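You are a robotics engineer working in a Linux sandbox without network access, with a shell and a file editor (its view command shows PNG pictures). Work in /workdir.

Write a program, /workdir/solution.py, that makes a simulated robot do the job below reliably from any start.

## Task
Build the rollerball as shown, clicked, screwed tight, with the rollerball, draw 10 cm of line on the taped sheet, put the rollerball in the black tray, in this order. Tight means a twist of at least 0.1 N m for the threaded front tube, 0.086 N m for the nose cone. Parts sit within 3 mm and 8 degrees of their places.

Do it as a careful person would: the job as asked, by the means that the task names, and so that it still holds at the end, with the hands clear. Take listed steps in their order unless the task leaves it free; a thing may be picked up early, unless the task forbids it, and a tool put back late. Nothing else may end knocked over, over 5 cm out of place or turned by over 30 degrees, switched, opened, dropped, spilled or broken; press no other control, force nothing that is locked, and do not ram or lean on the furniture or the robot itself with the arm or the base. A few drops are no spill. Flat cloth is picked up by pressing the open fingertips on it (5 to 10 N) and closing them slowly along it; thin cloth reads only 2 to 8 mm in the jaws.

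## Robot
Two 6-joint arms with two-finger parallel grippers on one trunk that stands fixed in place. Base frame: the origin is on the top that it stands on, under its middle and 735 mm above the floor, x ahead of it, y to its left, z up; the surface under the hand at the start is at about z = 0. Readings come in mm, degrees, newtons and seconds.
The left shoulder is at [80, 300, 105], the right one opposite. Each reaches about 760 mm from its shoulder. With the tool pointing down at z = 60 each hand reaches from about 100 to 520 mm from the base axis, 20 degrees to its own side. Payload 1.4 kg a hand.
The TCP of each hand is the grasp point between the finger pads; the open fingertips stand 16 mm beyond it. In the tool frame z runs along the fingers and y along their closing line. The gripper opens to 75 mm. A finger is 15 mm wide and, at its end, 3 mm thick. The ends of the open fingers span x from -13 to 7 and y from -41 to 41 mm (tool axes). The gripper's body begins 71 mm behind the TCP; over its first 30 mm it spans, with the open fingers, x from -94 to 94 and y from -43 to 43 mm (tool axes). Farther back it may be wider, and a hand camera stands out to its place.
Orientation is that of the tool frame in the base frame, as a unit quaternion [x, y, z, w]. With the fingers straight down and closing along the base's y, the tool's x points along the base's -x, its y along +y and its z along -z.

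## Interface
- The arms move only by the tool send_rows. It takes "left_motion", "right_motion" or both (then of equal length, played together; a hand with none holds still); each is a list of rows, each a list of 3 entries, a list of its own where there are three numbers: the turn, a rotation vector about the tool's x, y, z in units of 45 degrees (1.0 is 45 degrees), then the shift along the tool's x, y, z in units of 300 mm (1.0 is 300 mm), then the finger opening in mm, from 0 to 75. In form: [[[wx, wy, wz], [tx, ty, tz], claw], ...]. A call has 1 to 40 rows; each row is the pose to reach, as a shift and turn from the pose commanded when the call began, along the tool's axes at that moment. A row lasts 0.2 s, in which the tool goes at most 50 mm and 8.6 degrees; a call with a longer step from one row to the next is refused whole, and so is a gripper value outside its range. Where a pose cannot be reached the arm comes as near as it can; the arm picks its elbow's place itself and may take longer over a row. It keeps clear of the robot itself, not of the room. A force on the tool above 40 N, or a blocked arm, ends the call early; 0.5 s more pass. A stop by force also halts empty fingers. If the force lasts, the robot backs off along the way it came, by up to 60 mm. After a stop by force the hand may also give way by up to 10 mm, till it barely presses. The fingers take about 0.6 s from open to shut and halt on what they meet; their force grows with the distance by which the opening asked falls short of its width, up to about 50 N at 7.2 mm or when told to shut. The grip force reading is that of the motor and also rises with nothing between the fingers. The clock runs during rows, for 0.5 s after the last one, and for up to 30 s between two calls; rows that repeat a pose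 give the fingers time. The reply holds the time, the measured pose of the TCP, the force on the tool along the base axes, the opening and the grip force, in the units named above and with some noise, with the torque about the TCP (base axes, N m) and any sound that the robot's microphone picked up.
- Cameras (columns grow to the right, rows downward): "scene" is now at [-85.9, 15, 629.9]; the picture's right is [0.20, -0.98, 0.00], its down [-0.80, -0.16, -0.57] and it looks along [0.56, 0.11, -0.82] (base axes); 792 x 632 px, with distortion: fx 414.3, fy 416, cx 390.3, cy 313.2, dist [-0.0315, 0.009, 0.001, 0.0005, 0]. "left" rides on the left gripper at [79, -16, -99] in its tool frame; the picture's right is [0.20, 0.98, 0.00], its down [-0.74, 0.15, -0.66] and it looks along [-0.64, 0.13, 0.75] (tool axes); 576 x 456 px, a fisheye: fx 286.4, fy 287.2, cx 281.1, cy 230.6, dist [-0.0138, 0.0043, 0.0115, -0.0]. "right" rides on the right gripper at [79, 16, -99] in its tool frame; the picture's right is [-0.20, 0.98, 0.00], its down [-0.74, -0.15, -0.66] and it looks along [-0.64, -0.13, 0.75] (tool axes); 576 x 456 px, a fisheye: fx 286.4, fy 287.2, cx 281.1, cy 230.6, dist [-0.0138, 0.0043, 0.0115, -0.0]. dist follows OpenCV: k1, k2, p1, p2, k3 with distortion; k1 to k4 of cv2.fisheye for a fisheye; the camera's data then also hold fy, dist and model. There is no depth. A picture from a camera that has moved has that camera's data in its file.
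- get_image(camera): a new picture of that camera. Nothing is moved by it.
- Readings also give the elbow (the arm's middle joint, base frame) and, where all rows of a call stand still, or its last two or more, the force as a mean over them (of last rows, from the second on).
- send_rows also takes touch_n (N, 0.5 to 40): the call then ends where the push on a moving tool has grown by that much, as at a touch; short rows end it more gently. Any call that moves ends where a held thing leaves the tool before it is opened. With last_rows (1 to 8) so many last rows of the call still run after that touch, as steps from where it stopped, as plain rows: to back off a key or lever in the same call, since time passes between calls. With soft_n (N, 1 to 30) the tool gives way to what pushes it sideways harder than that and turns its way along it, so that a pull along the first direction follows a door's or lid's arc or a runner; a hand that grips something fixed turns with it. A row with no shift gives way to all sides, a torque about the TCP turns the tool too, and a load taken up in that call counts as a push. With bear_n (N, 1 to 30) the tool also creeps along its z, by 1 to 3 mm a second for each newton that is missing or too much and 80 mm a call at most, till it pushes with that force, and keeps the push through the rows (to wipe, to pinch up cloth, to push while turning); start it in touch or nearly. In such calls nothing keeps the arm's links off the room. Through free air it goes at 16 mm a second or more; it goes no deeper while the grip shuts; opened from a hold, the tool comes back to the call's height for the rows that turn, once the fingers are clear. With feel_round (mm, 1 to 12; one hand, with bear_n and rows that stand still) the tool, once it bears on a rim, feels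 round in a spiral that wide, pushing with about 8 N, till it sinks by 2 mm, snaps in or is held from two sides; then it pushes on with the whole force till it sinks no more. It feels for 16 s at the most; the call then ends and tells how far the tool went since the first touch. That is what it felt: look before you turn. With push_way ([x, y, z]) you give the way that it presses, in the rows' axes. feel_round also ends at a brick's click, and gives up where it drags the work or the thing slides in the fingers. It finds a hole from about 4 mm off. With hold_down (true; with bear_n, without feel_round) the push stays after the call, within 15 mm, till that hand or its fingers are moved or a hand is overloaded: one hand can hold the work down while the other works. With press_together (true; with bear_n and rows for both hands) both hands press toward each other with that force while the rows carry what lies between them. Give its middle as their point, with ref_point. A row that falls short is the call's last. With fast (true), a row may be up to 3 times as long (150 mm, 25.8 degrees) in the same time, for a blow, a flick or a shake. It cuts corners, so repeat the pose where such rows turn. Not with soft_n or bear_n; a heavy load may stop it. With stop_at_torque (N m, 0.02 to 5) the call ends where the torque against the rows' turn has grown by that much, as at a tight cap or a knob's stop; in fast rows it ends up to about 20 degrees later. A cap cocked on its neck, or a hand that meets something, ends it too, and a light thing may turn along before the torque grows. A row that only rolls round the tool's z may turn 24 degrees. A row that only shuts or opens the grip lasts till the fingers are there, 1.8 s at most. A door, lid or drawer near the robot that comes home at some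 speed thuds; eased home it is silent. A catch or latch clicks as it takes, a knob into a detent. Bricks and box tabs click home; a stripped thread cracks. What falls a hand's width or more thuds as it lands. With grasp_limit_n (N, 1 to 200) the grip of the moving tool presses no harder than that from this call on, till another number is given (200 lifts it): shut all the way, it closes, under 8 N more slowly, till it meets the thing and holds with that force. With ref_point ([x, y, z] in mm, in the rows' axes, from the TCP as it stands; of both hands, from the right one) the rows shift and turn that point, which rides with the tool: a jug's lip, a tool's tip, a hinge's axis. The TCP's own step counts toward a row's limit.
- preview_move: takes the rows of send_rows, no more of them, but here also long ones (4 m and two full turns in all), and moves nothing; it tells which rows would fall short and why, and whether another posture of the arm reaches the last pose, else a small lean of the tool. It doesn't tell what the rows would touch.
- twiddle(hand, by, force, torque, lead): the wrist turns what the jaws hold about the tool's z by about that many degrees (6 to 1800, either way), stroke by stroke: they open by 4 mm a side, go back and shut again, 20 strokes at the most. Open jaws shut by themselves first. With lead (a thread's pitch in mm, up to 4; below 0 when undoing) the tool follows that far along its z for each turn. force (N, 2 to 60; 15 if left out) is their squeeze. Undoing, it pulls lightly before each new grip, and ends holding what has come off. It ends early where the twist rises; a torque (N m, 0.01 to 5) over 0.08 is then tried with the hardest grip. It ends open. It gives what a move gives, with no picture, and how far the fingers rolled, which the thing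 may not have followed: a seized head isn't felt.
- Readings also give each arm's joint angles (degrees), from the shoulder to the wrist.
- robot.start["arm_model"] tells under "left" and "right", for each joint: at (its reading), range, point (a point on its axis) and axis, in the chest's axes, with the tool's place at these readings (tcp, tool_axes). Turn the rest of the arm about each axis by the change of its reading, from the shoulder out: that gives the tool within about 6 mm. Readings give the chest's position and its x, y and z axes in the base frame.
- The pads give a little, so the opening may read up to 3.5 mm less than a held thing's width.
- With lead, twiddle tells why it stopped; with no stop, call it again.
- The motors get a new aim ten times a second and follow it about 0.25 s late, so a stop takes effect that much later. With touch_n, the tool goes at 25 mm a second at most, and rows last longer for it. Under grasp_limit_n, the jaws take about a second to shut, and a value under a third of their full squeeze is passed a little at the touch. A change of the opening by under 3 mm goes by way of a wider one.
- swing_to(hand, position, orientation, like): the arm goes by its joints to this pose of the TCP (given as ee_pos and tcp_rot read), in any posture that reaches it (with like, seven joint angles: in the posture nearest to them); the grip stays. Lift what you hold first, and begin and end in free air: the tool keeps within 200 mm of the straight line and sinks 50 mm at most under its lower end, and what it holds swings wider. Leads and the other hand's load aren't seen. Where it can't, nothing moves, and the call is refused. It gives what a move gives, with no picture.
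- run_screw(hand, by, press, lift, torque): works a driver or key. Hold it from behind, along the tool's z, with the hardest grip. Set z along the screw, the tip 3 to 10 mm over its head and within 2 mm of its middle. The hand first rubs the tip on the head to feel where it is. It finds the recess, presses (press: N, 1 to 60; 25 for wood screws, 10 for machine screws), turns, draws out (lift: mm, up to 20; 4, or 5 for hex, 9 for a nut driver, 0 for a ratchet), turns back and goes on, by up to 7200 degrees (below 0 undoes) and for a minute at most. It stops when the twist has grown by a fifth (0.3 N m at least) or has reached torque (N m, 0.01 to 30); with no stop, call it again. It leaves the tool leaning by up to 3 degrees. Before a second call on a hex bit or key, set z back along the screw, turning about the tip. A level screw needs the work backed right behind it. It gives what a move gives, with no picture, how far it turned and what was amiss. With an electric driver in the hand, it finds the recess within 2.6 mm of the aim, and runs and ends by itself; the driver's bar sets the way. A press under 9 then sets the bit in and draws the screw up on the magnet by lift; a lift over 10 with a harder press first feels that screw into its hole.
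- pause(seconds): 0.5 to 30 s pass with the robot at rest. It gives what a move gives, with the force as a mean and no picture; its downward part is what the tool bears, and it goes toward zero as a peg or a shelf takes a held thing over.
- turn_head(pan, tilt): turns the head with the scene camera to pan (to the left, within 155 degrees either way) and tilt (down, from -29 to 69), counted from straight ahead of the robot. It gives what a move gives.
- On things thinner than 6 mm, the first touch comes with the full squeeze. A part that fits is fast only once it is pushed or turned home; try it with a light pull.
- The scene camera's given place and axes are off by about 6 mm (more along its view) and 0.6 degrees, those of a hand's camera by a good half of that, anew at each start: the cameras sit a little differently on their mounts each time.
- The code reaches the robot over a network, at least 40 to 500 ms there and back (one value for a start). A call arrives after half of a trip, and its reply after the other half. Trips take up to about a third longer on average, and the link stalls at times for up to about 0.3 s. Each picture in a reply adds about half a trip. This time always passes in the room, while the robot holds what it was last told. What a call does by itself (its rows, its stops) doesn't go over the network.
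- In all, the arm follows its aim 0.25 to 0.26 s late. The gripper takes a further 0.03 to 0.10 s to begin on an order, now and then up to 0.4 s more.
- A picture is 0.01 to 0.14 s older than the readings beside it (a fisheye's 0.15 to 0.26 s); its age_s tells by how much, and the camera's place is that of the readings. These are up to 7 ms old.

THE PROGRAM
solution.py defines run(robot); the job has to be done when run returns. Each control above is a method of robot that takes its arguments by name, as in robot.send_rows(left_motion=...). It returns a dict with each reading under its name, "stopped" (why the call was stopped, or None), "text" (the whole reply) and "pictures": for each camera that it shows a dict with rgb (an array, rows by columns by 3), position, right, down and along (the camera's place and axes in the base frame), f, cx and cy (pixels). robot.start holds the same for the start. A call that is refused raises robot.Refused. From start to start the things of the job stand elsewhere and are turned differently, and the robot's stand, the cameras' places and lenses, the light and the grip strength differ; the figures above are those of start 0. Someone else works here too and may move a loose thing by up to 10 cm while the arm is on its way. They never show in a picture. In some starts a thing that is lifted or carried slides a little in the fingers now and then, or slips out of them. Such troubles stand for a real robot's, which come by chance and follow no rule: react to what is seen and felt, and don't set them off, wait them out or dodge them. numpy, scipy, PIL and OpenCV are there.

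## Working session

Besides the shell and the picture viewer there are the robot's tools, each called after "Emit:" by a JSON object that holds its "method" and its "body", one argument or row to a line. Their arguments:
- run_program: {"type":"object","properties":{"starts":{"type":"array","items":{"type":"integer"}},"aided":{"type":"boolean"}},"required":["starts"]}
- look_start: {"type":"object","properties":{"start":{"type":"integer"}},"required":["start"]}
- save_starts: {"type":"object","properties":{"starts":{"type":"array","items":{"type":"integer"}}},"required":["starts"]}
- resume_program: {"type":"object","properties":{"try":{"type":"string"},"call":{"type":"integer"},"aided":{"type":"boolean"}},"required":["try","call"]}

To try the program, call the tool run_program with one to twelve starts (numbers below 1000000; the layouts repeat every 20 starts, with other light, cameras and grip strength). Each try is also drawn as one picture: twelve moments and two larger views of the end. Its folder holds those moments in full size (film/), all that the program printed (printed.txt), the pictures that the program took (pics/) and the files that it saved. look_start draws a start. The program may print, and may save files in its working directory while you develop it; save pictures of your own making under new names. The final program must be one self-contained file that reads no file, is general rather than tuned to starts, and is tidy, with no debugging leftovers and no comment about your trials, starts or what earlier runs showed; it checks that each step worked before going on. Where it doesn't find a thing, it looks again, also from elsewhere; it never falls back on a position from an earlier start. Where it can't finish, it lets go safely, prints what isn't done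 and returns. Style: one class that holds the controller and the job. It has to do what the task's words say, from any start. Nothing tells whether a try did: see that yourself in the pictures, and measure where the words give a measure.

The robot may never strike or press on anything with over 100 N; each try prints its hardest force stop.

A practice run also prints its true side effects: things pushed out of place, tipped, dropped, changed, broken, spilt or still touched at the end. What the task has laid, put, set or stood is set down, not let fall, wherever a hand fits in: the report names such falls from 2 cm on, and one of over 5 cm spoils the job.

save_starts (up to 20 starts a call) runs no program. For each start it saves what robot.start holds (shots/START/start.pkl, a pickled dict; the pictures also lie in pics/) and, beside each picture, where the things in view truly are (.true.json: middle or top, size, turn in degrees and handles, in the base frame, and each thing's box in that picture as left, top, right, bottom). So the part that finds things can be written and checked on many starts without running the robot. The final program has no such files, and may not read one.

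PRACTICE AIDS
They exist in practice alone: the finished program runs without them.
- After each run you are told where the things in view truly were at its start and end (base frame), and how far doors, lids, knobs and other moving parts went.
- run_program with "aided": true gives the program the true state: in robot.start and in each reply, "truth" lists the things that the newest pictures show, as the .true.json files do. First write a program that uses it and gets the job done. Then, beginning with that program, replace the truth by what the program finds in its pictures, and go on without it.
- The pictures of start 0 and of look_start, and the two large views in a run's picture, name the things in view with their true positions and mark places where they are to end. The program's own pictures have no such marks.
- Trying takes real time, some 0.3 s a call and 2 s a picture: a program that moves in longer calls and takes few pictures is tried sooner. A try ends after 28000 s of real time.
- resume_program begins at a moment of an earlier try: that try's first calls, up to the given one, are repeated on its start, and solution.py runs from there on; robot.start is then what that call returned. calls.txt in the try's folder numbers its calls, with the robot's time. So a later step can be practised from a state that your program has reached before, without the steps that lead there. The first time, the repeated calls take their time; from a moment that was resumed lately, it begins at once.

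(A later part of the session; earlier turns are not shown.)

```bash
cd /workdir/dev; cat src/44_pen.py src/49_run.py
```

```text
    # ------------------------------------------------------------ using the pen

    def stroke(self, side):
        """Draw a line along the sheet, so far beside its middle. Tells where it begins and ends."""
        sheet = self.frame('sheet')
        along = sheet[:3, 0] * np.sign(sheet[0, 0])
        start, end = (sheet[:3, 3] + way * STROKE / 2 * along + side * np.cross(UP, along) for way in (-1, 1))

        options = [(yaw, lean) for lean in (172, 165, 158) for yaw in (-105, -112, -98)]
        if self.pitch(PEN) < 0:
            options = [(yaw, lean) for lean in (-172, -165, -158) for yaw in (0, 30, -30, 60)]

        def writing(option):
            return [self.carrying(PEN, PEN_LENGTH, point, self.azimuth(sheet[:3, 3]) + option[0], option[1])
                    for point in (start + 35 * UP, start, end)]

        self.rise()
        for _ in range(2):
            self.watch(PEN)
            hover, first, _ = writing(self.choose(options, writing))
            self.travel(hover)
        self.lower(shifted(first, -15 * UP), touch=3, stage=25)
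        tool, ends = self.tool(), [carry(self.frame(PEN.name), PEN_LENGTH * UP)]
        print('  touch', carry(self.frame(PEN.name), PEN_LENGTH * UP) - start, self.reply['left_contact_force'])
        self.send([shifted(tool, (end - start) * k) for k in np.linspace(-0.12, 1, 29).clip(0)],
                  bear_n=3, push_way=(self.read[:3, :3].T @ -UP).tolist())
        print('  drawn', carry(self.frame(PEN.name), PEN_LENGTH * UP) - end, self.reply['left_contact_force'])
        ends.append(carry(self.frame(PEN.name), PEN_LENGTH * UP))
        self.move(shifted(self.tool(), 30 * UP))
        return [np.r_[tip[:2], sheet[2, 3]] for tip in ends]

    def inked(self, start, end):
        """How much of a line shows between two points of the sheet, seen from one side or both."""
        along = unit(end - start)
        across = np.cross(UP, along)
        grid = (start + end) / 2 + np.arange(-80, 80, 0.5)[:, None, None] * along + np.arange(-16, 16, 0.25)[:, None] * across
        ink = np.zeros(80, bool)
        for side in (70, -70):
            self.travel(self.leaning(pose(start + 80 * along + side * across + 115 * UP, pointing(heading(along), 0))))
            shot = self.look()
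            self.fit([shot], ['sheet'], radius=8)
            strip = sample(shot.image, self.pixels(shot, grid)).mean(2).reshape(80, 4, -1).mean(1)
            valley = np.minimum(strip[:, :-20], strip[:, 20:]) - strip[:, 10:-10]
            print('  valley', valley.max(1).astype(int)[::2])
            ink |= valley.max(1) > 0.1 * np.median(strip)
            if 2 * ink.sum() >= 106:
                break
        print('line', 2 * ink.sum())
        return 2 * ink.sum()

    def draw(self):
        self.fetch(PEN, 105, 138)
        if self.inked(*self.stroke(self.free_lanes.pop(0))) < 106:
            raise RuntimeError('the line is too short')

    def find_tray(self):
        """Find the black tray. Gives the shot that shows it."""
        for shot in self.lookouts(self.frame('holder')[:2, 3] + [(120, 0), (120, -110), (110, 80), (50, -60), (50, 80)]):
            frame = self.spot_rectangle(shot, TRAY_SIZE, lambda tone: np.clip(-tone.light, 0, 0.8), 560)
            if frame is not None and self.align_tray(shot, frame, 4):
                return shot
        raise RuntimeError('the black tray was not found')

    def align_tray(self, shot, frame, doubt):
        """Fit the tray's long sides to a shot, up to so far beside a pose. Tells if they are there."""
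        self.place('tray', TRAY, frame, (2, 2, 0.3, 0.1, 0.1, 1))
        frames = [frame @ pose((0, y, 0), turn(z=yaw)) for y in range(-doubt, doubt + 1, 2) for yaw in (-3, 0, 3)]
        score = self.best_of(shot, 'tray', frames, 3)
        self.fit([shot], ['tray'], radius=3, steady=True)
        print('  tray', self.frame('tray')[:3, 3], heading(self.frame('tray')[:3, 0]), score)
        return score > 0.45

    def in_tray(self):
        """Tells if the pen is thought to lie with both its ends in the tray."""
        ends = carry(inverse(self.frame('tray')) @ self.frame(PEN.name), np.outer((0, PEN_LENGTH), UP))
        print('  ends', ends.ravel())
        return (np.abs(ends) < (TRAY_SIZE[0] / 2, TRAY_SIZE[1] / 2 - 2, 20)).all()

    def put_away(self):
        """Lay the pen along the middle of the tray, and see from above that it lies there."""
        def laying(yaw, height):
            tray = self.frame('tray')
            lean = np.copysign(90, self.pitch(PEN))
            return self.carrying(PEN, PEN_LENGTH / 2, tray[:3, 3] + height * UP, heading(tray[:3, 0]) + yaw, lean)

        self.find_tray()
        if not self.load and self.in_tray():
            return
        self.fetch(PEN, 80, 138)
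        yaws = (0, 180) if self.frame('tray')[1, 0] < 0 else (180, 0)
        yaw = self.choose(yaws, lambda yaw: (laying(yaw, 14), laying(yaw, 45)))
        self.fly(laying(yaw, 45))
        if not self.align_tray(self.watch(PEN), self.frame('tray'), 16):
            raise RuntimeError('the tray is not where it was')
        self.settle(laying(yaw, 32))
        self.lower(laying(yaw, 9), touch=4, stage=25)
        left = self.frame(PEN.name)
        print('  in tray', carry(left, PEN.height / 2 * UP))
        self.set_fingers(28)
        self.expect(PEN, self.lying(PEN, carry(left, PEN.grip * UP), heading(left[:3, 2])))
        self.rise()
        self.opening = 75.0
        share = self.fit([self.find_tray()], [PEN.name], radius=14, steady=True)[PEN.name]
        print('  pen share', share)
        if share < 0.28 or not self.in_tray():
            raise LookupError('the pen does not show in the tray')

    # ------------------------------------------------------------ the whole job

    def recover(self, thing, lost):
        """After a trouble, get the hand clear, and search for the thing if it is lost."""
        if not self.load:
            self.headroom = HEADROOM
            self.set_fingers(max(self.gap, 2 * thing.radius + 14))
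        self.rise()
        if lost:
            self.search(thing)

    def attempt(self, step, thing):
        """Do a step with a thing, and after a trouble try it again. Tells if it got done."""
        self.checked, lost = [], False
        for tries in range(TRIES):
            self.caution = min(4 * tries, 12)
            try:
                if tries and thing:
                    self.recover(thing, lost)
                step()
                return True
            except (RuntimeError, LookupError, ValueError) as trouble:
                print(f'Trouble: {trouble}.')
                lost = isinstance(trouble, LookupError) and not self.load
        return False

    def set_down(self):
        """Lower what the hand holds until it touches the sheet, and let go of it."""
        if self.load:
            spot = self.frame('sheet')[:3, 3]
            goal = pose(spot, pointing(self.azimuth(spot), 0))
            self.fly(shifted(goal, 110 * UP))
            self.lower(shifted(goal, 15 * UP), touch=4, stage=30)
            self.set_fingers(40)

    def withdraw(self):
        """Open the hand and lift it clear."""
        self.set_fingers(max(self.gap, 30))
        self.headroom = HEADROOM
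        self.rise()

    def run(self):
        steps = [('finding the sheet and the barrel', self.calibrate, None), ('finding the parts', self.find_board, None),
                 *((f'fitting the {part.name}', partial(self.fit_part, part), part) for part in PARTS),
                 ('drawing the line', self.draw, PEN), ('putting the rollerball in the tray', self.put_away, PEN)]
        while steps and self.attempt(*steps[0][1:]):
            steps.pop(0)
        self.attempt(self.set_down, None)
        self.attempt(self.withdraw, None)
        print('Not done: ' + ', '.join(step[0] for step in steps) + '.' if steps else 'The job is done.')


def run(robot):
    Job(robot).run()
```

```bash
cd /workdir/dev; cat src/10_geom.py src/25_things.py; cat sim.py; cat off.py; cat t23.py
```

```text
# ---------------------------------------------------------------- poses and the arm

def turn(x=0.0, y=0.0, z=0.0):
    """The rotation matrix of a rotation vector."""
    return cv2.Rodrigues(np.radians([x, y, z]))[0]


def angles(rotation):
    """The rotation vector of a rotation matrix or a pose."""
    return Rotation.from_matrix(rotation[:3, :3]).as_rotvec(degrees=True)


def pose(place=(0, 0, 0), rotation=None):
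    result = np.eye(4)
    result[:3, 3] = place
    if rotation is not None:
        result[:3, :3] = rotation
    return result


def nudge(change):
    """The pose of three shifts and a rotation vector."""
    return pose(change[:3], turn(*change[3:]))


def inverse(frame):
    return pose(-frame[:3, :3].T @ frame[:3, 3], frame[:3, :3].T)


def carry(frame, points):
    return np.asarray(points, float) @ frame[:3, :3].T + frame[:3, 3]


def shifted(frame, shift):
    return pose(shift) @ frame


def turned(frame, rotation, point):
    """A pose after a rotation about a point."""
    return pose(point - rotation @ point, rotation) @ frame


def length(vectors):
    return np.linalg.norm(vectors, axis=-1)


def unit(vectors):
    return vectors / np.maximum(length(vectors)[..., None], 1e-9)


def around(reach, step):
    """Steps from nought out to a reach either way."""
    return sorted(range(-(reach // step) * step, reach + 1, step), key=abs)


def heading(vector):
    return np.degrees(np.arctan2(vector[1], vector[0]))


def wrapped(angle):
    return (angle + 180) % 360 - 180


def stands(frame):
    return frame[2, 2] > 0.7


def bearing(frame):
    """The heading of a lying thing's axis, or of a standing thing's x."""
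    return heading(frame[:3, 0] if stands(frame) else frame[:3, 2])


def glide(start, goal, stride, swing):
    """The poses that lead straight to a goal in steps no longer than a stride and a swing."""
    shift, rotation = goal[:3, 3] - start[:3, 3], angles(goal @ inverse(start))
    count = int(max(length(shift) / stride, length(rotation) / swing)) + 1
    return [pose(start[:3, 3] + k * shift, turn(*k * rotation) @ start[:3, :3]) for k in np.arange(1, count + 1) / count]


def pointing(yaw, tilt):
    """The tool pointing down, tilted towards the heading yaw, with the closing line level."""
    return turn(z=yaw) @ turn(y=-tilt) @ np.diag([-1.0, 1.0, -1.0])


def arm_of(start):
    model, chest = start['arm_model']['left'], np.array(start['chest position'])
    tool = Rotation.from_matrix(np.array(model['tool_axes']).T).as_matrix()
    return Record(zero=np.array(model['at'])[JOINTS], limits=np.array(model['range'])[JOINTS],
                  points=np.array(model['point'])[JOINTS] + chest,
                  axes=unit(np.array(model['axis'])[JOINTS]), tool=pose(model['tcp'] + chest, tool))


def forward(arm, joints):
    """The tool's pose at these joint angles, and each joint's axis and a point on it."""
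    frame, axes, points = np.eye(4), [], []
    for axis, point, angle in zip(arm.axes, arm.points, joints - arm.zero):
        axes.append(frame[:3, :3] @ axis)
        points.append(carry(frame, point))
        rotation = turn(*axis * angle)
        frame = frame @ pose(point - rotation @ point, rotation)
    return frame @ arm.tool, np.array(axes), np.array(points)


def joints_for(arm, goal, joints, margin=0.0):
    """The joint angles nearest to a goal pose from a first guess, and what is left to go."""
    for _ in range(60):
        tool, axes, points = forward(arm, joints)
        left = np.r_[goal[:3, 3] - tool[:3, 3], 150 * np.radians(angles(goal @ inverse(tool)))]
        if length(left) < 0.005:
            break
        slope = np.vstack([np.cross(axes, tool[:3, 3] - points).T, 150 * axes.T])
        step = np.degrees(np.linalg.solve(slope.T @ slope + 4 * np.eye(6), slope.T @ left))
        step *= min(1.0, 25 / np.abs(step).max())
        joints = np.clip(joints + step, arm.limits[:, 0] + margin, arm.limits[:, 1] - margin)
    return joints, length(left)


def reading_error(arm, joints, offsets, sag):
    """What takes the tool's pose as read to its true pose: joint offsets and sag under its weight."""
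    tool, axes, points = forward(arm, joints)
    weight = tool[:3, 3] - 110 * tool[:3, 2]
    lever = (np.cross(weight - points[1:4], -UP) * axes[1:4]).sum(1) / 100
    return forward(arm, joints + offsets + np.r_[0, sag * lever, 0, 0])[0] @ inverse(tool)


# ---------------------------------------------------------------- the things of the job

SHEET_SIZE, BOARD_SIZE, TRAY_SIZE = (176, 125, 0.1), (170, 95, 26), (243, 53, 12)
SHEET = prism(rectangle(SHEET_SIZE[:2]), 0, SHEET_SIZE[2], step=3, inset=22)
BOARD = prism(rectangle(BOARD_SIZE[:2]), 0, BOARD_SIZE[2], step=3, inset=3, upright=True, foot=True)
TRAY = prism(rectangle(TRAY_SIZE[:2]), 0, TRAY_SIZE[2], step=3, inset=12, wall=3)
SCREW_HEAD = lathe([(6.7, 3.85), (8.05, 3.85)], rims=[(8.05, 3.85)])
HOLDER = joined((prism(rectangle((48.5, 74.5)), 0, 6.7, step=2, inset=1), (0, 0, 0)),
                (lathe([(6.7, 20.75), (33.1, 20.75)], step=2), (0, 0, 0)),
                (SCREW_HEAD, (0, 30, 0)), (SCREW_HEAD, (0, -30, 0)))
HEXAGON = [10.39 * turn(z=angle)[:2, 0] for angle in range(0, 360, 60)]
BARREL = joined((prism(HEXAGON, 0, 75, upright=True, foot=True), (0, 0, 0)),
                (lathe([(75, 7.2), (91, 7.2)], 5.55, rims=[(91, 7.2), (91, 5.55)], step=1), (0, 0, 0)))
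BARREL_FOOT, BARREL_LENGTH, PEN_LENGTH = 8, 91, 155


def part(name, colour, outside, bore, place, peg, grip, tilt, mouth, seat, stop=None, turns=0, rims=None, rest=90, faint=0):
    """A part of the pen.

    colour: its tones beside the table's; faint: how much less its edges show; rest: its tilt when it lies.
    place: where it stands, in the board's frame; peg: the radius of the peg there.
    grip: how far up it the fingertips hold it; tilt: the hand's tilt to it that reaches over the pen.
    Heights along the pen: its lower end meets the rim that it must pass at mouth, is let go at stop
    and ends at seat. The threads have a lead of 1 mm.
    """
    heights, radii = np.array(outside, float).T
    skin = [circle(z, np.interp(z, heights, radii)) for z in np.linspace(0.2, 0.75, 4) * heights[-1]]
    skin += [circle(heights[-1], (radii[-1] + bore) / 2, 0.5)] * bool(bore)
    return Record(name=name, colour=colour, solid=lathe(outside, bore, rims, step=1), skin=np.vstack(skin),
                  side=np.c_[radii, 0 * radii, heights], height=heights[-1], radius=radii.max(), rest=rest, faint=faint, place=place,
                  peg=peg, grip=grip, tilt=tilt, mouth=mouth, stop=stop or seat + turns, seat=seat, turns=turns)


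GREEN = (-0.7, -0.19, 0.49)
PARTS = [
    part('ink refill', (-0.1, 0.1, 0), [(0, 2.3), (9, 2.3), (9.01, 3), (100, 3), (104, 1.2), (124, 1.2), (125, 0.4)], 0,
         (-66, 26, 5), peg=0, grip=76, tilt=15, mouth=91, seat=30, rims=[(0, 2.3), (9.01, 3)], faint=0.1),
    part('brass weight', (-0.1, 0.7, 0.15), [(0, 4.8), (20, 4.8)], 3.2,
         (66, -26, 26), peg=2.7, grip=15, tilt=13, mouth=155, seat=70, stop=82),
    part('red band', (-0.55, 0.96, -0.38), [(0, 10.3), (6, 10.3)], 7.5,
         (-66, -26, 26), peg=6.8, grip=3.5, tilt=10, mouth=91, seat=75),
    part('threaded front tube', GREEN, [(0, 10.3), (12, 10.3), (13.5, 5.1), (51, 5.1)], 3.4,
         (-22, 26, 26), peg=6.5, grip=5.5, tilt=12, mouth=155, seat=81, turns=4, rest=97),
    part('black grip sleeve', (-0.8, 0, 0), [(0, 9.5), (26, 9.5)], 5.5,
         (22, 26, 26), peg=4.8, grip=12, tilt=12, mouth=132, seat=94),
    part('white ring', (0.35, 0.1, 0), [(0, 8.8), (5, 8.8)], 5.5,
         (-22, -26, 26), peg=4.8, grip=3.3, tilt=10, mouth=132, seat=120),
    part('nose cone', (-0.35, 0.2, -0.03), [(0, 8.8), (8, 8.8), (25, 2.7)], 1.3,
         (22, -26, 26), peg=4.5, grip=4.5, tilt=12, mouth=155, seat=124.5, turns=4.5,
         rims=[(0, 8.8), (25, 2.7), (25, 1.3)], rest=106, faint=0.11),
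]
REFILL = PARTS[0]
PLUG = 9  # the length of the refill's black end
PEGS = joined(*((lathe([(0, part.peg), (10, part.peg)]), part.place) for part in PARTS if part.peg))
PEN = Record(name='rollerball', colour=GREEN, skin=np.vstack([circle(z, 10.4) for z in range(10, 75, 10)]),
             solid=joined((BARREL, (0, 0, 0)), *((part.solid, part.seat * UP) for part in PARTS)),
             side=np.array([(9.7, 0, 0)]), height=PEN_LENGTH, radius=10.4, rest=90, faint=0, grip=54)

WALL = 334  # how far the arm may go from the holder, along its plate, towards the side wall
LEAFLET = 262  # likewise ahead of the holder, towards the foot of the leaflet, which leans back
TIPS = np.array([0.5, 0, 14])  # where the fingertips hold a standing part, in the tool's frame
PADS = np.array([0, 0, 8.0])  # where the pads hold the pen or a lying part
WRIST = np.array([-43, 0, -166.0])  # where the wrist's axes meet
HEADROOM = 178  # the height at which the hand passes over the standing pen
TRIES = 5  # how often a step is tried
STROKE = 122  # the length that is drawn
TIGHT = 0.21  # the twist, as read with the wrist's friction in it, that is safely tight for both threads
JOINT_SLACK = 0.2  # by how much a joint may be off its calibration
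CALIBRATION = {'offsets': (np.zeros(6), (0.01, 1.5, 1.5, 1.5, 1.5, 1.5)), 'sag': (np.full(3, 0.2), 0.3),
               'mount': (np.zeros(6), (3, 3, 3, 0.3, 0.3, 0.3))}
CALIBRATION_VIEWS = [  # over what, how far short of it, how high, yaw and tilt of the tool, opening
    ('sheet', 20, 150, 0, 5, 75), ('sheet', 20, 110, -75, 0, 50), ('sheet', 0, 110, -90, -25, 25),
    ('sheet', 20, 130, 70, 0, 25), ('holder', 70, 160, 30, 30, 50), ('holder', 0, 160, 70, 0, 75),
    ('holder', 0, 160, -70, 0, 20), ('holder', 0, 160, 0, 0, 35), ('holder', 0, 200, 0, 12, 20)]


"""kinematic dry run: no pictures, perfect knowledge; checks that every step finds a way and reports path clearance"""
import sys,glob,pickle,numpy as np
from k1 import truth
ns={}; exec(''.join(open(f).read() for f in sorted(glob.glob('src/*.py'))),ns); globals().update(ns); ns['print']=lambda *a:None
np.set_printoptions(precision=0,suppress=True)
class Rb: start=pickle.load(open('../shots/0/start.pkl','rb')); Refused=KeyError
class Sim(Job):
    def __init__(s,T):
        Job.__init__(s,Rb); s.table=0; s.cur=None; s.notes=[]; s.worst={}; s.T=T
        B=T['rollerball']['centre']; s.place('holder',HOLDER,pose((*B[:2],0)),0); s.place('sheet',SHEET,pose((B[0]+20,B[1]-135,0)),0); s.stand_pen()
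        s.S,s.H=s.frame('sheet'),s.frame('holder'); s.cur=Record(name='calib',radius=5); s.calibrate()
        n=len(list(s.lookouts(s.H[:2,3]+np.array([(30, 170), (100, 170), (-40, 170), (60, 60), (-60, 60)])))); s.notes.append(f'boardlooks{n}')
        s.notes.append('traylooks%d'%sum(s.room(s.leaning(pose((x,y,196),pointing(min(s.azimuth((x,y)),20),8))),s.bodies)>0 for x,y in s.H[:2,3]+np.array([(120, 0), (120, -110), (110, 80), (50, -60), (50, 80)])))
        b=T['pen parts board']; s.notes.append('overboard%d'%len(list(s.lookouts([b['centre'][:2]])))); s.set_out(pose((*b['centre'][:2],0),turn(z=b['yaw'])))
        c=T['nose cone']
        if c['tilt']>45: s.expect(PARTS[-1],s.lying(PARTS[-1],np.array(c['centre']),getattr(Sim,'yaw',43)))
    def command(s,rows,**o):
        if len(rows)>40: s.notes.append('ROWS')
        base=s.read
        for st in rows:
            g=s.opening; goal=base@st; s.joints,short=joints_for(s.arm,goal,s.joints); s.read=forward(s.arm,s.joints)[0]
            import inspect; fn=[f.function for f in inspect.stack(0)]; fn=[f for f in fn if f in('pick','put_on','screw','lay','stroke','inked','put_away','lookouts','calibrate','inspect','set_down','withdraw')][0]
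            s.gap=g if g else 2*s.cur.radius-1
            if 'holder' not in s.bodies: continue
            P=s.posture; s.posture=lambda g:s.joints; op=s.opening; s.opening=s.gap
            r=s.room(s.read,[s.cur.name,'tray']+([PEN.name] if fn in('put_on','screw') else [])); s.posture=P; s.opening=op
            if s.bodies.get(s.cur.name) and s.bodies[s.cur.name].held and fn not in('pick',):
                e=carry(s.frame(s.cur.name),[(0,0,0),(0,0,s.cur.height)])[:,2].min()
                if e<-1 and 'touch_n' not in o and 'bear_n' not in o and 'grasp_limit_n' not in o: s.notes.append(f'LOW {fn}')
            k=(s.cur.name[-5:],fn)
            if 'touch_n' in o and fn in('lay','stroke','put_away'): continue
            if r<-4.5 and r<s.worst.get(k,0) and 'grasp_limit_n' not in o: s.worst[k]=round(r)
            if short>3: s.worst[k+('short',)]=max(round(short),s.worst.get(k+('short',),0))
        s.sounds='snap'; s.reply={'stopped':'x' if 'stop_at_torque' in o else None,'left_moment':[0,0,1],'left_contact_force':[0,0,0]}
    def look(s): return Record(name=0)
    def register(s,*a): pass
    def spot_sheet(s,shot): s.place('sheet',SHEET,s.S,0); return True
    def spot_holder(s,shot): s.place('holder',HOLDER,s.H,0); return True
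    def in_tray(s): return not s.load
    def sight(s,*a): pass
    def watch(s,*a): pass
    def align_tray(s,*a): return True
    def fit(s,shots,names,**k): return {n:1 for n in names}
    def inked(s,start,end):
        along=unit(end-start)
        for side in(70,-70): s.travel(s.leaning(pose(start+80*along+side*np.cross(UP,along)+115*UP,pointing(heading(along),0))))
        return 120
    def choose(s,options,plan,spared=()):
        options=list(options); o=Job.choose(s,options,plan,spared); r=min(s.room(g,spared) for g in plan(o)); i=[str(x) for x in options].index(str(o))
        import inspect
        if i or r<0: s.notes.append(f"{s.cur.name[-4:]}.{inspect.stack(0)[1].function}#{i}"+(f"t{o[1]}" if isinstance(o,tuple) else '')+(f"r{r:.0f}" if r<0 else ''))
        return o
    def find_tray(s):
        next(s.lookouts(s.frame('holder')[:2,3]+[(120,0)])); t=s.T['tray']; s.place('tray',TRAY,pose((*t['top'][:2],0),turn(z=t['yaw'])),0)
    def go(s):
        try:
            if len(sys.argv)>2: s.built=list(PARTS); [s.bodies.pop(p.name) for p in PARTS]; s.stand_pen()
            for p in PARTS[len(s.built):]: s.cur=p; s.fit_part(p)
            s.cur=PEN; s.free_lanes=[0]
            if len(sys.argv)>2:
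                pt=s.frame('sheet')[:3,3]+(10,-30,0); s.expect(PEN,s.lying(PEN,pt,s.azimuth(pt)+float(sys.argv[2]))); s.notes=[]
            s.draw(); s.notes.append(f'pitch{s.pitch(PEN):.0f}'); s.put_away(); s.withdraw()
        except RuntimeError as e:
            import traceback; s.notes.append(f'FAIL {s.cur.name} {e} {[f.name for f in traceback.extract_tb(e.__traceback__)][1:]}')
if __name__=='__main__':
  for n in eval(sys.argv[1]):
    j=Sim(truth(n)); j.go(); print(n,*dict.fromkeys(j.notes),j.worst,flush=True)
"""offline access to logged runs: job_of(run) is calibrated from the log; shot_of(job,i) is the picture of call i"""
import glob,pickle,os,sys,numpy as np
exec(compile(''.join(open(f).read() for f in sorted(glob.glob('/workdir/dev/src/*.py'))),'src','exec'))
from eng import draw,sheet
np.set_printoptions(precision=2,suppress=True,linewidth=200)
def log_of(run): return pickle.load(open(glob.glob(f'/workdir/runs/{run}')[0]+'/log.pkl','rb'))
class Off(Job):
    def __init__(s,L):
        s.L=L; s.i=0; Job.__init__(s,Record(start=L[0][2],get_image=lambda camera:s.L[s.i][2]))
    def goto(s,i):
        s.i=i; j=i
        while s.L[j][0]=='get_image': j-=1
        s.note(s.L[j][2]); return Job.look(s)
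    def look(s):
        i=s.i+1
        while s.L[i][0]!='get_image': i+=1
        return s.goto(i)
    def travel(s,*a): pass
    rise=travel
    def pics(s): return [i for i,e in enumerate(s.L) if e[0]=='get_image' and e[1].get('camera')=='left']
    def truth(s,name,i=None):
        for e in s.L[(i or s.i)::-1]:
            for t in e[2].get('truth',[]):
                if name in t['name']: return t
def job_of(run):
    job=Off(log_of(run)); c=f'/tmp/cal_{run}.pkl'
    if not os.path.exists(c):
        job.calibrate(); pickle.dump(({k:job.values[k] for k in CALIBRATION},job.frame('holder'),job.frame('sheet')),open(c,'wb'))
    v,h,s=pickle.load(open(c,'rb')); job.values.update(v); job.slack=np.zeros(6); job.place('sheet',SHEET,s,0); job.place('holder',HOLDER,h,0,margin=.3); job.stand_pen(); job.table=h[2,3]
    return job
def to_mine(job):
    """takes true places to the calibrated frame"""
    B=[t for t in job.L[0][2]['truth'] if t['name']=='rollerball'] or [job.truth('rollerball',20)]; B=np.r_[B[0]['centre'][:2],0]; h=job.frame('holder'); S=job.frame('sheet')
    return pose(h[:3,3],turn(z=(heading(S[:3,0])+90)%180-90))@pose(-B)
from off import *
def why(job,goal,spared=()):
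    joints=job.posture(goal)
    if joints is None: return 'unreach'
    tool, _, (foot, shoulder, elbow, _, wrist, _) = forward(job.arm, joints); camera = carry(tool, job.mount[:3, 3])
    r=dict(upper=length(np.linspace(shoulder, elbow, 30) - camera).min() - 74,foot=length(foot + 40 * UP - camera) - 84,wr=length((carry(tool, WRIST) - foot)[:2]) - 112)
    balls = hand_balls(job.opening); points = np.vstack([carry(goal, balls[:, :3]), carry(job.error(joints), [wrist, elbow])]); radii = np.r_[balls[:, 3], 55, 72]
    G={'table':points[:,2]-job.table,'bounds':job.to_bounds(points),**{n:b.solid.distance(carry(inverse(job.local(n)), points)) for n,b in job.bodies.items() if not b.held and n not in spared}}
    for n,g in G.items(): k=(g-radii).argmin(); r[n+('.elbow' if k==len(radii)-1 else '.wrist' if k==len(radii)-2 else f'.r{radii[k]:.0f}')]=(g-radii)[k]
    return {k:round(float(v),1) for k,v in r.items() if v<4},joints.round(),elbow.round()
if __name__=='__main__':
    job=job_of('032_start307'); P=job.pics(); M=to_mine(job); b=job.truth('board',P[11]); job.built=PARTS[:2]; job.stand_pen(); job.set_out(pose((*carry(M,b['centre'])[:2],job.table),turn(z=b['yaw']))); job.sight_board(job.goto(P[10]),20)
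    t=PARTS[2]; job.opening=36.6; print(job.frame(t.name)[:3,3],job.frame('holder')[:3,3],heading(job.frame('holder')[:3,0]),heading(job.frame('sheet')[:3,0]),job.values['offsets'])
    W=job.ways(t); R=[job.room(job.grasp(t,w),[t.name]) for w in W]
    for k in np.argsort(R)[::-1][:6]: print(k,np.round(W[k]),why(job,job.grasp(t,W[k]),[t.name]))
    job=job_of('032_start319'); P=job.pics(); M=to_mine(job); b=job.truth('board',P[11]); job.built=PARTS; job.set_out(pose((*carry(M,b['centre'])[:2],job.table),turn(z=b['yaw']))); job.opening=42.8
    pt=job.frame('sheet')[:3,3]+(10,15,0); print(pt,job.azimuth(pt))
    for y in (-100,-90,-80,-70,-60,60,70,80,90,100):
        f=job.lying(PEN,pt,job.azimuth(pt)+y); job.expect(PEN,f); print(y,why(job,job.grasp(PEN,(0,30)),[PEN.name]))
```

```bash
cd /workdir/dev; ls /workdir/runs | tail -14; tail -30 /workdir/runs/036_start519/out.txt; tail -22 /workdir/runs/036_start413/out.txt; cat fits.py; cat hook.py; cat y8.py
```

```text
034_start409
035_start409
036_start402
036_start404
036_start409
036_start413
036_start500
036_start501
036_start507
036_start510
036_start512
036_start516
036_start518
036_start519
NOTE recover rollerball c 383 fit 84 held
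NOTE  -> [459. 262.  82.] -82 ([453.0, 297.0, 45.0], 89, -176.0)
  fit85 c386 tray 0.38 slack [0. 0. 0. 0. 0. 0.]
  tray [460.42 263.1    0.38] 98.06671219399985 0.5122900605201721
  held rball 0.81 0.56 [ 45.5   0.1 -13.5] 118.6 17.1
  tray [461.69 263.32   0.23] 94.75293985435172 0.3799770474433899
Trouble: the tray is not where it was.
NOTE recover rollerball c 389 fit 87 held
NOTE  -> [459. 262.  80.] -82 ([455.0, 298.0, 46.0], 90, -174.0)
  fit88 c392 tray 0.39 slack [0. 0. 0. 0. 0. 0.]
  tray [460.96 263.35   0.33] 97.98819979508619 0.5072124600410461
  held rball 0.8 0.54 [ 45.5   0.1 -13.4] 118.6 17.1
  fit90 c395 tray 0.30 slack [0. 0. 0. 0. 0. 0.]
  tray [459.67 262.91   0.44] 94.06656506148036 0.35573264956474304
Trouble: the tray is not where it was.
NOTE recover rollerball c 395 fit 90 held
NOTE  -> [461. 263.  80.] -82 ([456.0, 299.0, 47.0], 90, -174.0)
  tray [460.15 263.67   0.29] 98.32666304234588 0.5246329307556152
  held rball 0.82 0.56 [ 45.5   0.1 -13.3] 118.6 17.1
  fit93 c401 tray 0.34 slack [0. 0. 0. 0. 0. 0.]
  tray [460.71 264.38   0.45] 94.82926523862496 0.37899547815322876
Trouble: the tray is not where it was.
NOTE recover rollerball c 401 fit 93 held
NOTE  -> [460. 262.  79.] -82 ([454.0, 299.0, 48.0], 90, -173.0)
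  tray [459.49 262.99   0.36] 98.28642855091799 0.5179147720336914
  held rball 0.83 0.57 [ 45.6   0.1 -13.5] 118.6 17.1
  tray [461.04 263.99   0.06] 94.4154586242258 0.3938826024532318
Trouble: the tray is not where it was.
Not done: putting the rollerball in the tray.
calls 427 pics 76 t 752.8 cpu 79 real 2041
  held  cone 0.24 0.3 [4.  0.  7.8] 66.3 17.8
  fit205 c365 sheet 0.42 holder 0.00 rollerball 0.49 cone 0.30 slack [-0.14  0.07 -0.26 -0.7  -0.01 -0.34]
  held  cone 0.3 0.31 [4.5 0.  7.4] 67.0 17.8
  fit206 c377 sheet 0.28 holder 0.00 rollerball 0.46 cone 0.41 slack [-0.28 -0.25 -0.62 -0.57  0.17 -0.28]
  held  cone 0.41 0.34 [6.  0.  7.3] 68.7 16.5
   cone [ 1.   0.9 -0.7] [-7.2  0.  -1.  -0.4 -0.9 -0. ] 16.5
  tight 1459 [0, 0.12, 0.13, 0.12, 0.16, 0.22, 0.18, 0.21, 0.3]
Trouble: the arm has no room for a step.
NOTE recover rollerball c 438 fit 206 
NOTE  -> [229. 110.  86.] S ([219.0, 109.0, 54.0], 3, -90.0)
Trouble: the arm has no room for a step.
NOTE recover rollerball c 439 fit 206 
NOTE  -> [229. 110.  86.] S ([219.0, 109.0, 54.0], 3, -90.0)
Trouble: the arm has no room for a step.
NOTE recover rollerball c 440 fit 206 
NOTE  -> [229. 110.  86.] S ([219.0, 109.0, 54.0], 3, -90.0)
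Trouble: the arm has no room for a step.
NOTE recover rollerball c 441 fit 206 
NOTE  -> [229. 110.  86.] S ([219.0, 109.0, 54.0], 3, -90.0)
Trouble: the arm has no room for a step.
Not done: drawing the line, putting the rollerball in the tray.
calls 444 pics 74 t 766.8 cpu 116 real 1851
"""python3 fits.py RUN|rp "[numbers]" [halfwidth [zoom [cy]]]"""
import sys,glob,cv2,numpy as np
d='/workdir/v/rp' if sys.argv[1]=='rp' else glob.glob(f'/workdir/runs/{sys.argv[1]}*')[0]
w=int(sys.argv[3]) if len(sys.argv)>3 else 0; k=float(sys.argv[4]) if len(sys.argv)>4 else (1 if w else .5); cy=int(sys.argv[5]) if len(sys.argv)>5 else 600
ims=[]
for i in eval(sys.argv[2]):
    im=cv2.imread(f'{d}/fit_{i:03d}.jpg')
    if im is None: continue
    if w: y=min(cy-w,912-2*w); im=im[y:y+2*w,590-w:590+w]
    im=cv2.resize(im,None,fx=k,fy=k,interpolation=cv2.INTER_AREA if k<1 else cv2.INTER_NEAREST); cv2.putText(im,str(i),(4,18),0,.6,(0,255,255),2); ims.append(im)
n=max(1,1800//ims[0].shape[1])
while len(ims)%n and len(ims)>n: ims.append(ims[0]*0)
cv2.imwrite('/workdir/v/a.png',np.vstack([np.hstack(ims[i:i+n]) for i in range(0,len(ims),n)]))


# ================= dev hooks
import pickle, sys, os, time, traceback
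np.set_printoptions(precision=2, suppress=True, linewidth=200)
class Tap:
    def __init__(s, r): s.r=r; s.log=[('start',{},r.start)]; s.start=r.start; s.Refused=r.Refused; s.truth={t['name']:t for t in r.start.get('truth',[])}
    def __getattr__(s, name):
        def f(**kw):
            rep=getattr(s.r,name)(**kw); s.log.append((name,kw,rep))
            if name=='get_image': s.truth.update({t['name']:t for t in rep.get('truth',[])})
            return rep
        return f
def overlay(job, shot, names, tag):
    im=(255*(shot.image[...,::-1]/255)**0.75).astype(np.uint8); k=2
    im=cv2.resize(im,None,fx=k,fy=k,interpolation=cv2.INTER_CUBIC)
    for n in names:
        for u in job.outline(shot,n).pixels:
            x,y=np.int32(((u+.5)*k-.5).round()); im[y,x]=(255,0,255) if n not in ('sheet','holder','rollerball','board','tray','fingers') else (0,0,255) if n!='rollerball' else (0,255,255)
    im=np.ascontiguousarray(im[::-1,::-1]); cv2.putText(im,tag,(300,900),0,0.6,(0,255,255),1)
    job.nfit=getattr(job,'nfit',0)+1; cv2.imwrite(f'fit_{job.nfit:03d}.jpg',im,[1,92])
class Dev(Job):
    def fit(self, shots, names, *a, **kw):
        r=Job.fit(self,shots,names,*a,**kw)
        if len(shots)==1:
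            tag=' '.join(f'{n.split()[-1]} {v:.2f}' for n,v in r.items()); overlay(self,shots[-1],names,tag)
            if min(r.values())<0.4: print(f'  fit{self.nfit} c{len(self.robot.log)-1}',tag,'slack',self.slack)
        return r
    def recover(self,thing,lost):
        print('NOTE recover',thing.name,'c',len(self.robot.log)-1,'fit',self.nfit,'held' if self.load else '')
        Job.recover(self,thing,lost)
        t=self.robot.truth.get({'brass weight':'brass balance weight'}.get(thing.name,thing.name)); f=self.frame(thing.name)
        print('NOTE  ->',carry(f,thing.height/2*UP).round(),'S' if stands(f) else round(bearing(f)),t and (t['centre'],t['tilt'],t['yaw']))
def run(robot):
    tap=Tap(robot); job=Dev(tap)
    t0=time.time(); out=sys.stdout; sys.stdout=open('out.txt','w') if type(robot).__name__!='R' else out
    try: MAIN(job)
    except Exception as e: print('GAVE UP c',len(tap.log),repr(e),[(f.name,f.lineno) for f in traceback.extract_tb(e.__traceback__)][-4:],'gap',job.gap)
    finally:
        print('calls',len(tap.log),'pics',sum(e[0]=='get_image' for e in tap.log),'t',job.reply['time'],'cpu',round(time.process_time()),'real',round(time.time()-t0))
        if sys.stdout is not out:
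            sys.stdout.close(); sys.stdout=out; print(*[l[:200] for l in open('out.txt').read().split('\n') if l.startswith(('GAVE','calls','line','NOTE','Trouble','Not done','The job'))],sep='\n')
        if type(robot).__name__!='R': pickle.dump(tap.log,open('log.pkl','wb'))
MAIN=lambda job: job.run()
import random,inspect
def MAIN(job):
    rnd=random.Random(str(job.robot.start['left_ee_pos'])+str(job.robot.start['left_contact_force']))
    things=PARTS+[PEN]; plan={t.name:rnd.choice(['mid','mid','lift','over']) for t in rnd.sample(things,3)}
    print('NOTE plan',plan)
    send=job.send
    def drop():
        t=job.load; print('NOTE drop',t.name,plan.pop(t.name),job.frame(t.name)[:3,3].round())
        z=[[0,0,0],[0,0,0]]
        job.robot.send_rows(left_motion=[z+[2*t.radius+12]]*3); job.robot.send_rows(left_motion=[[[0,0,0],[0,0,-.01],2*t.radius+12]]*2); job.command([np.eye(4)]*3)
    def send2(poses,**o):
        fn=[f.function for f in inspect.stack(0)]; w=plan.get(job.load.name) if job.load else None
        if w=='mid' and 'travel' in fn and len(poses)>2: send(poses[:len(poses)//2]); drop()
        r=send(poses,**o)
        if w=='lift' and 'pick' in fn: drop()
        if w=='over' and 'lower' in fn and ('put_on' in fn or 'stroke' in fn): drop()
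        return r
    job.send=send2
    job.run()
```

```bash
cd /workdir/dev; python3 fits.py 036_start519 "[82,83,84,85,86,87]"
```

```text
(no output)
```

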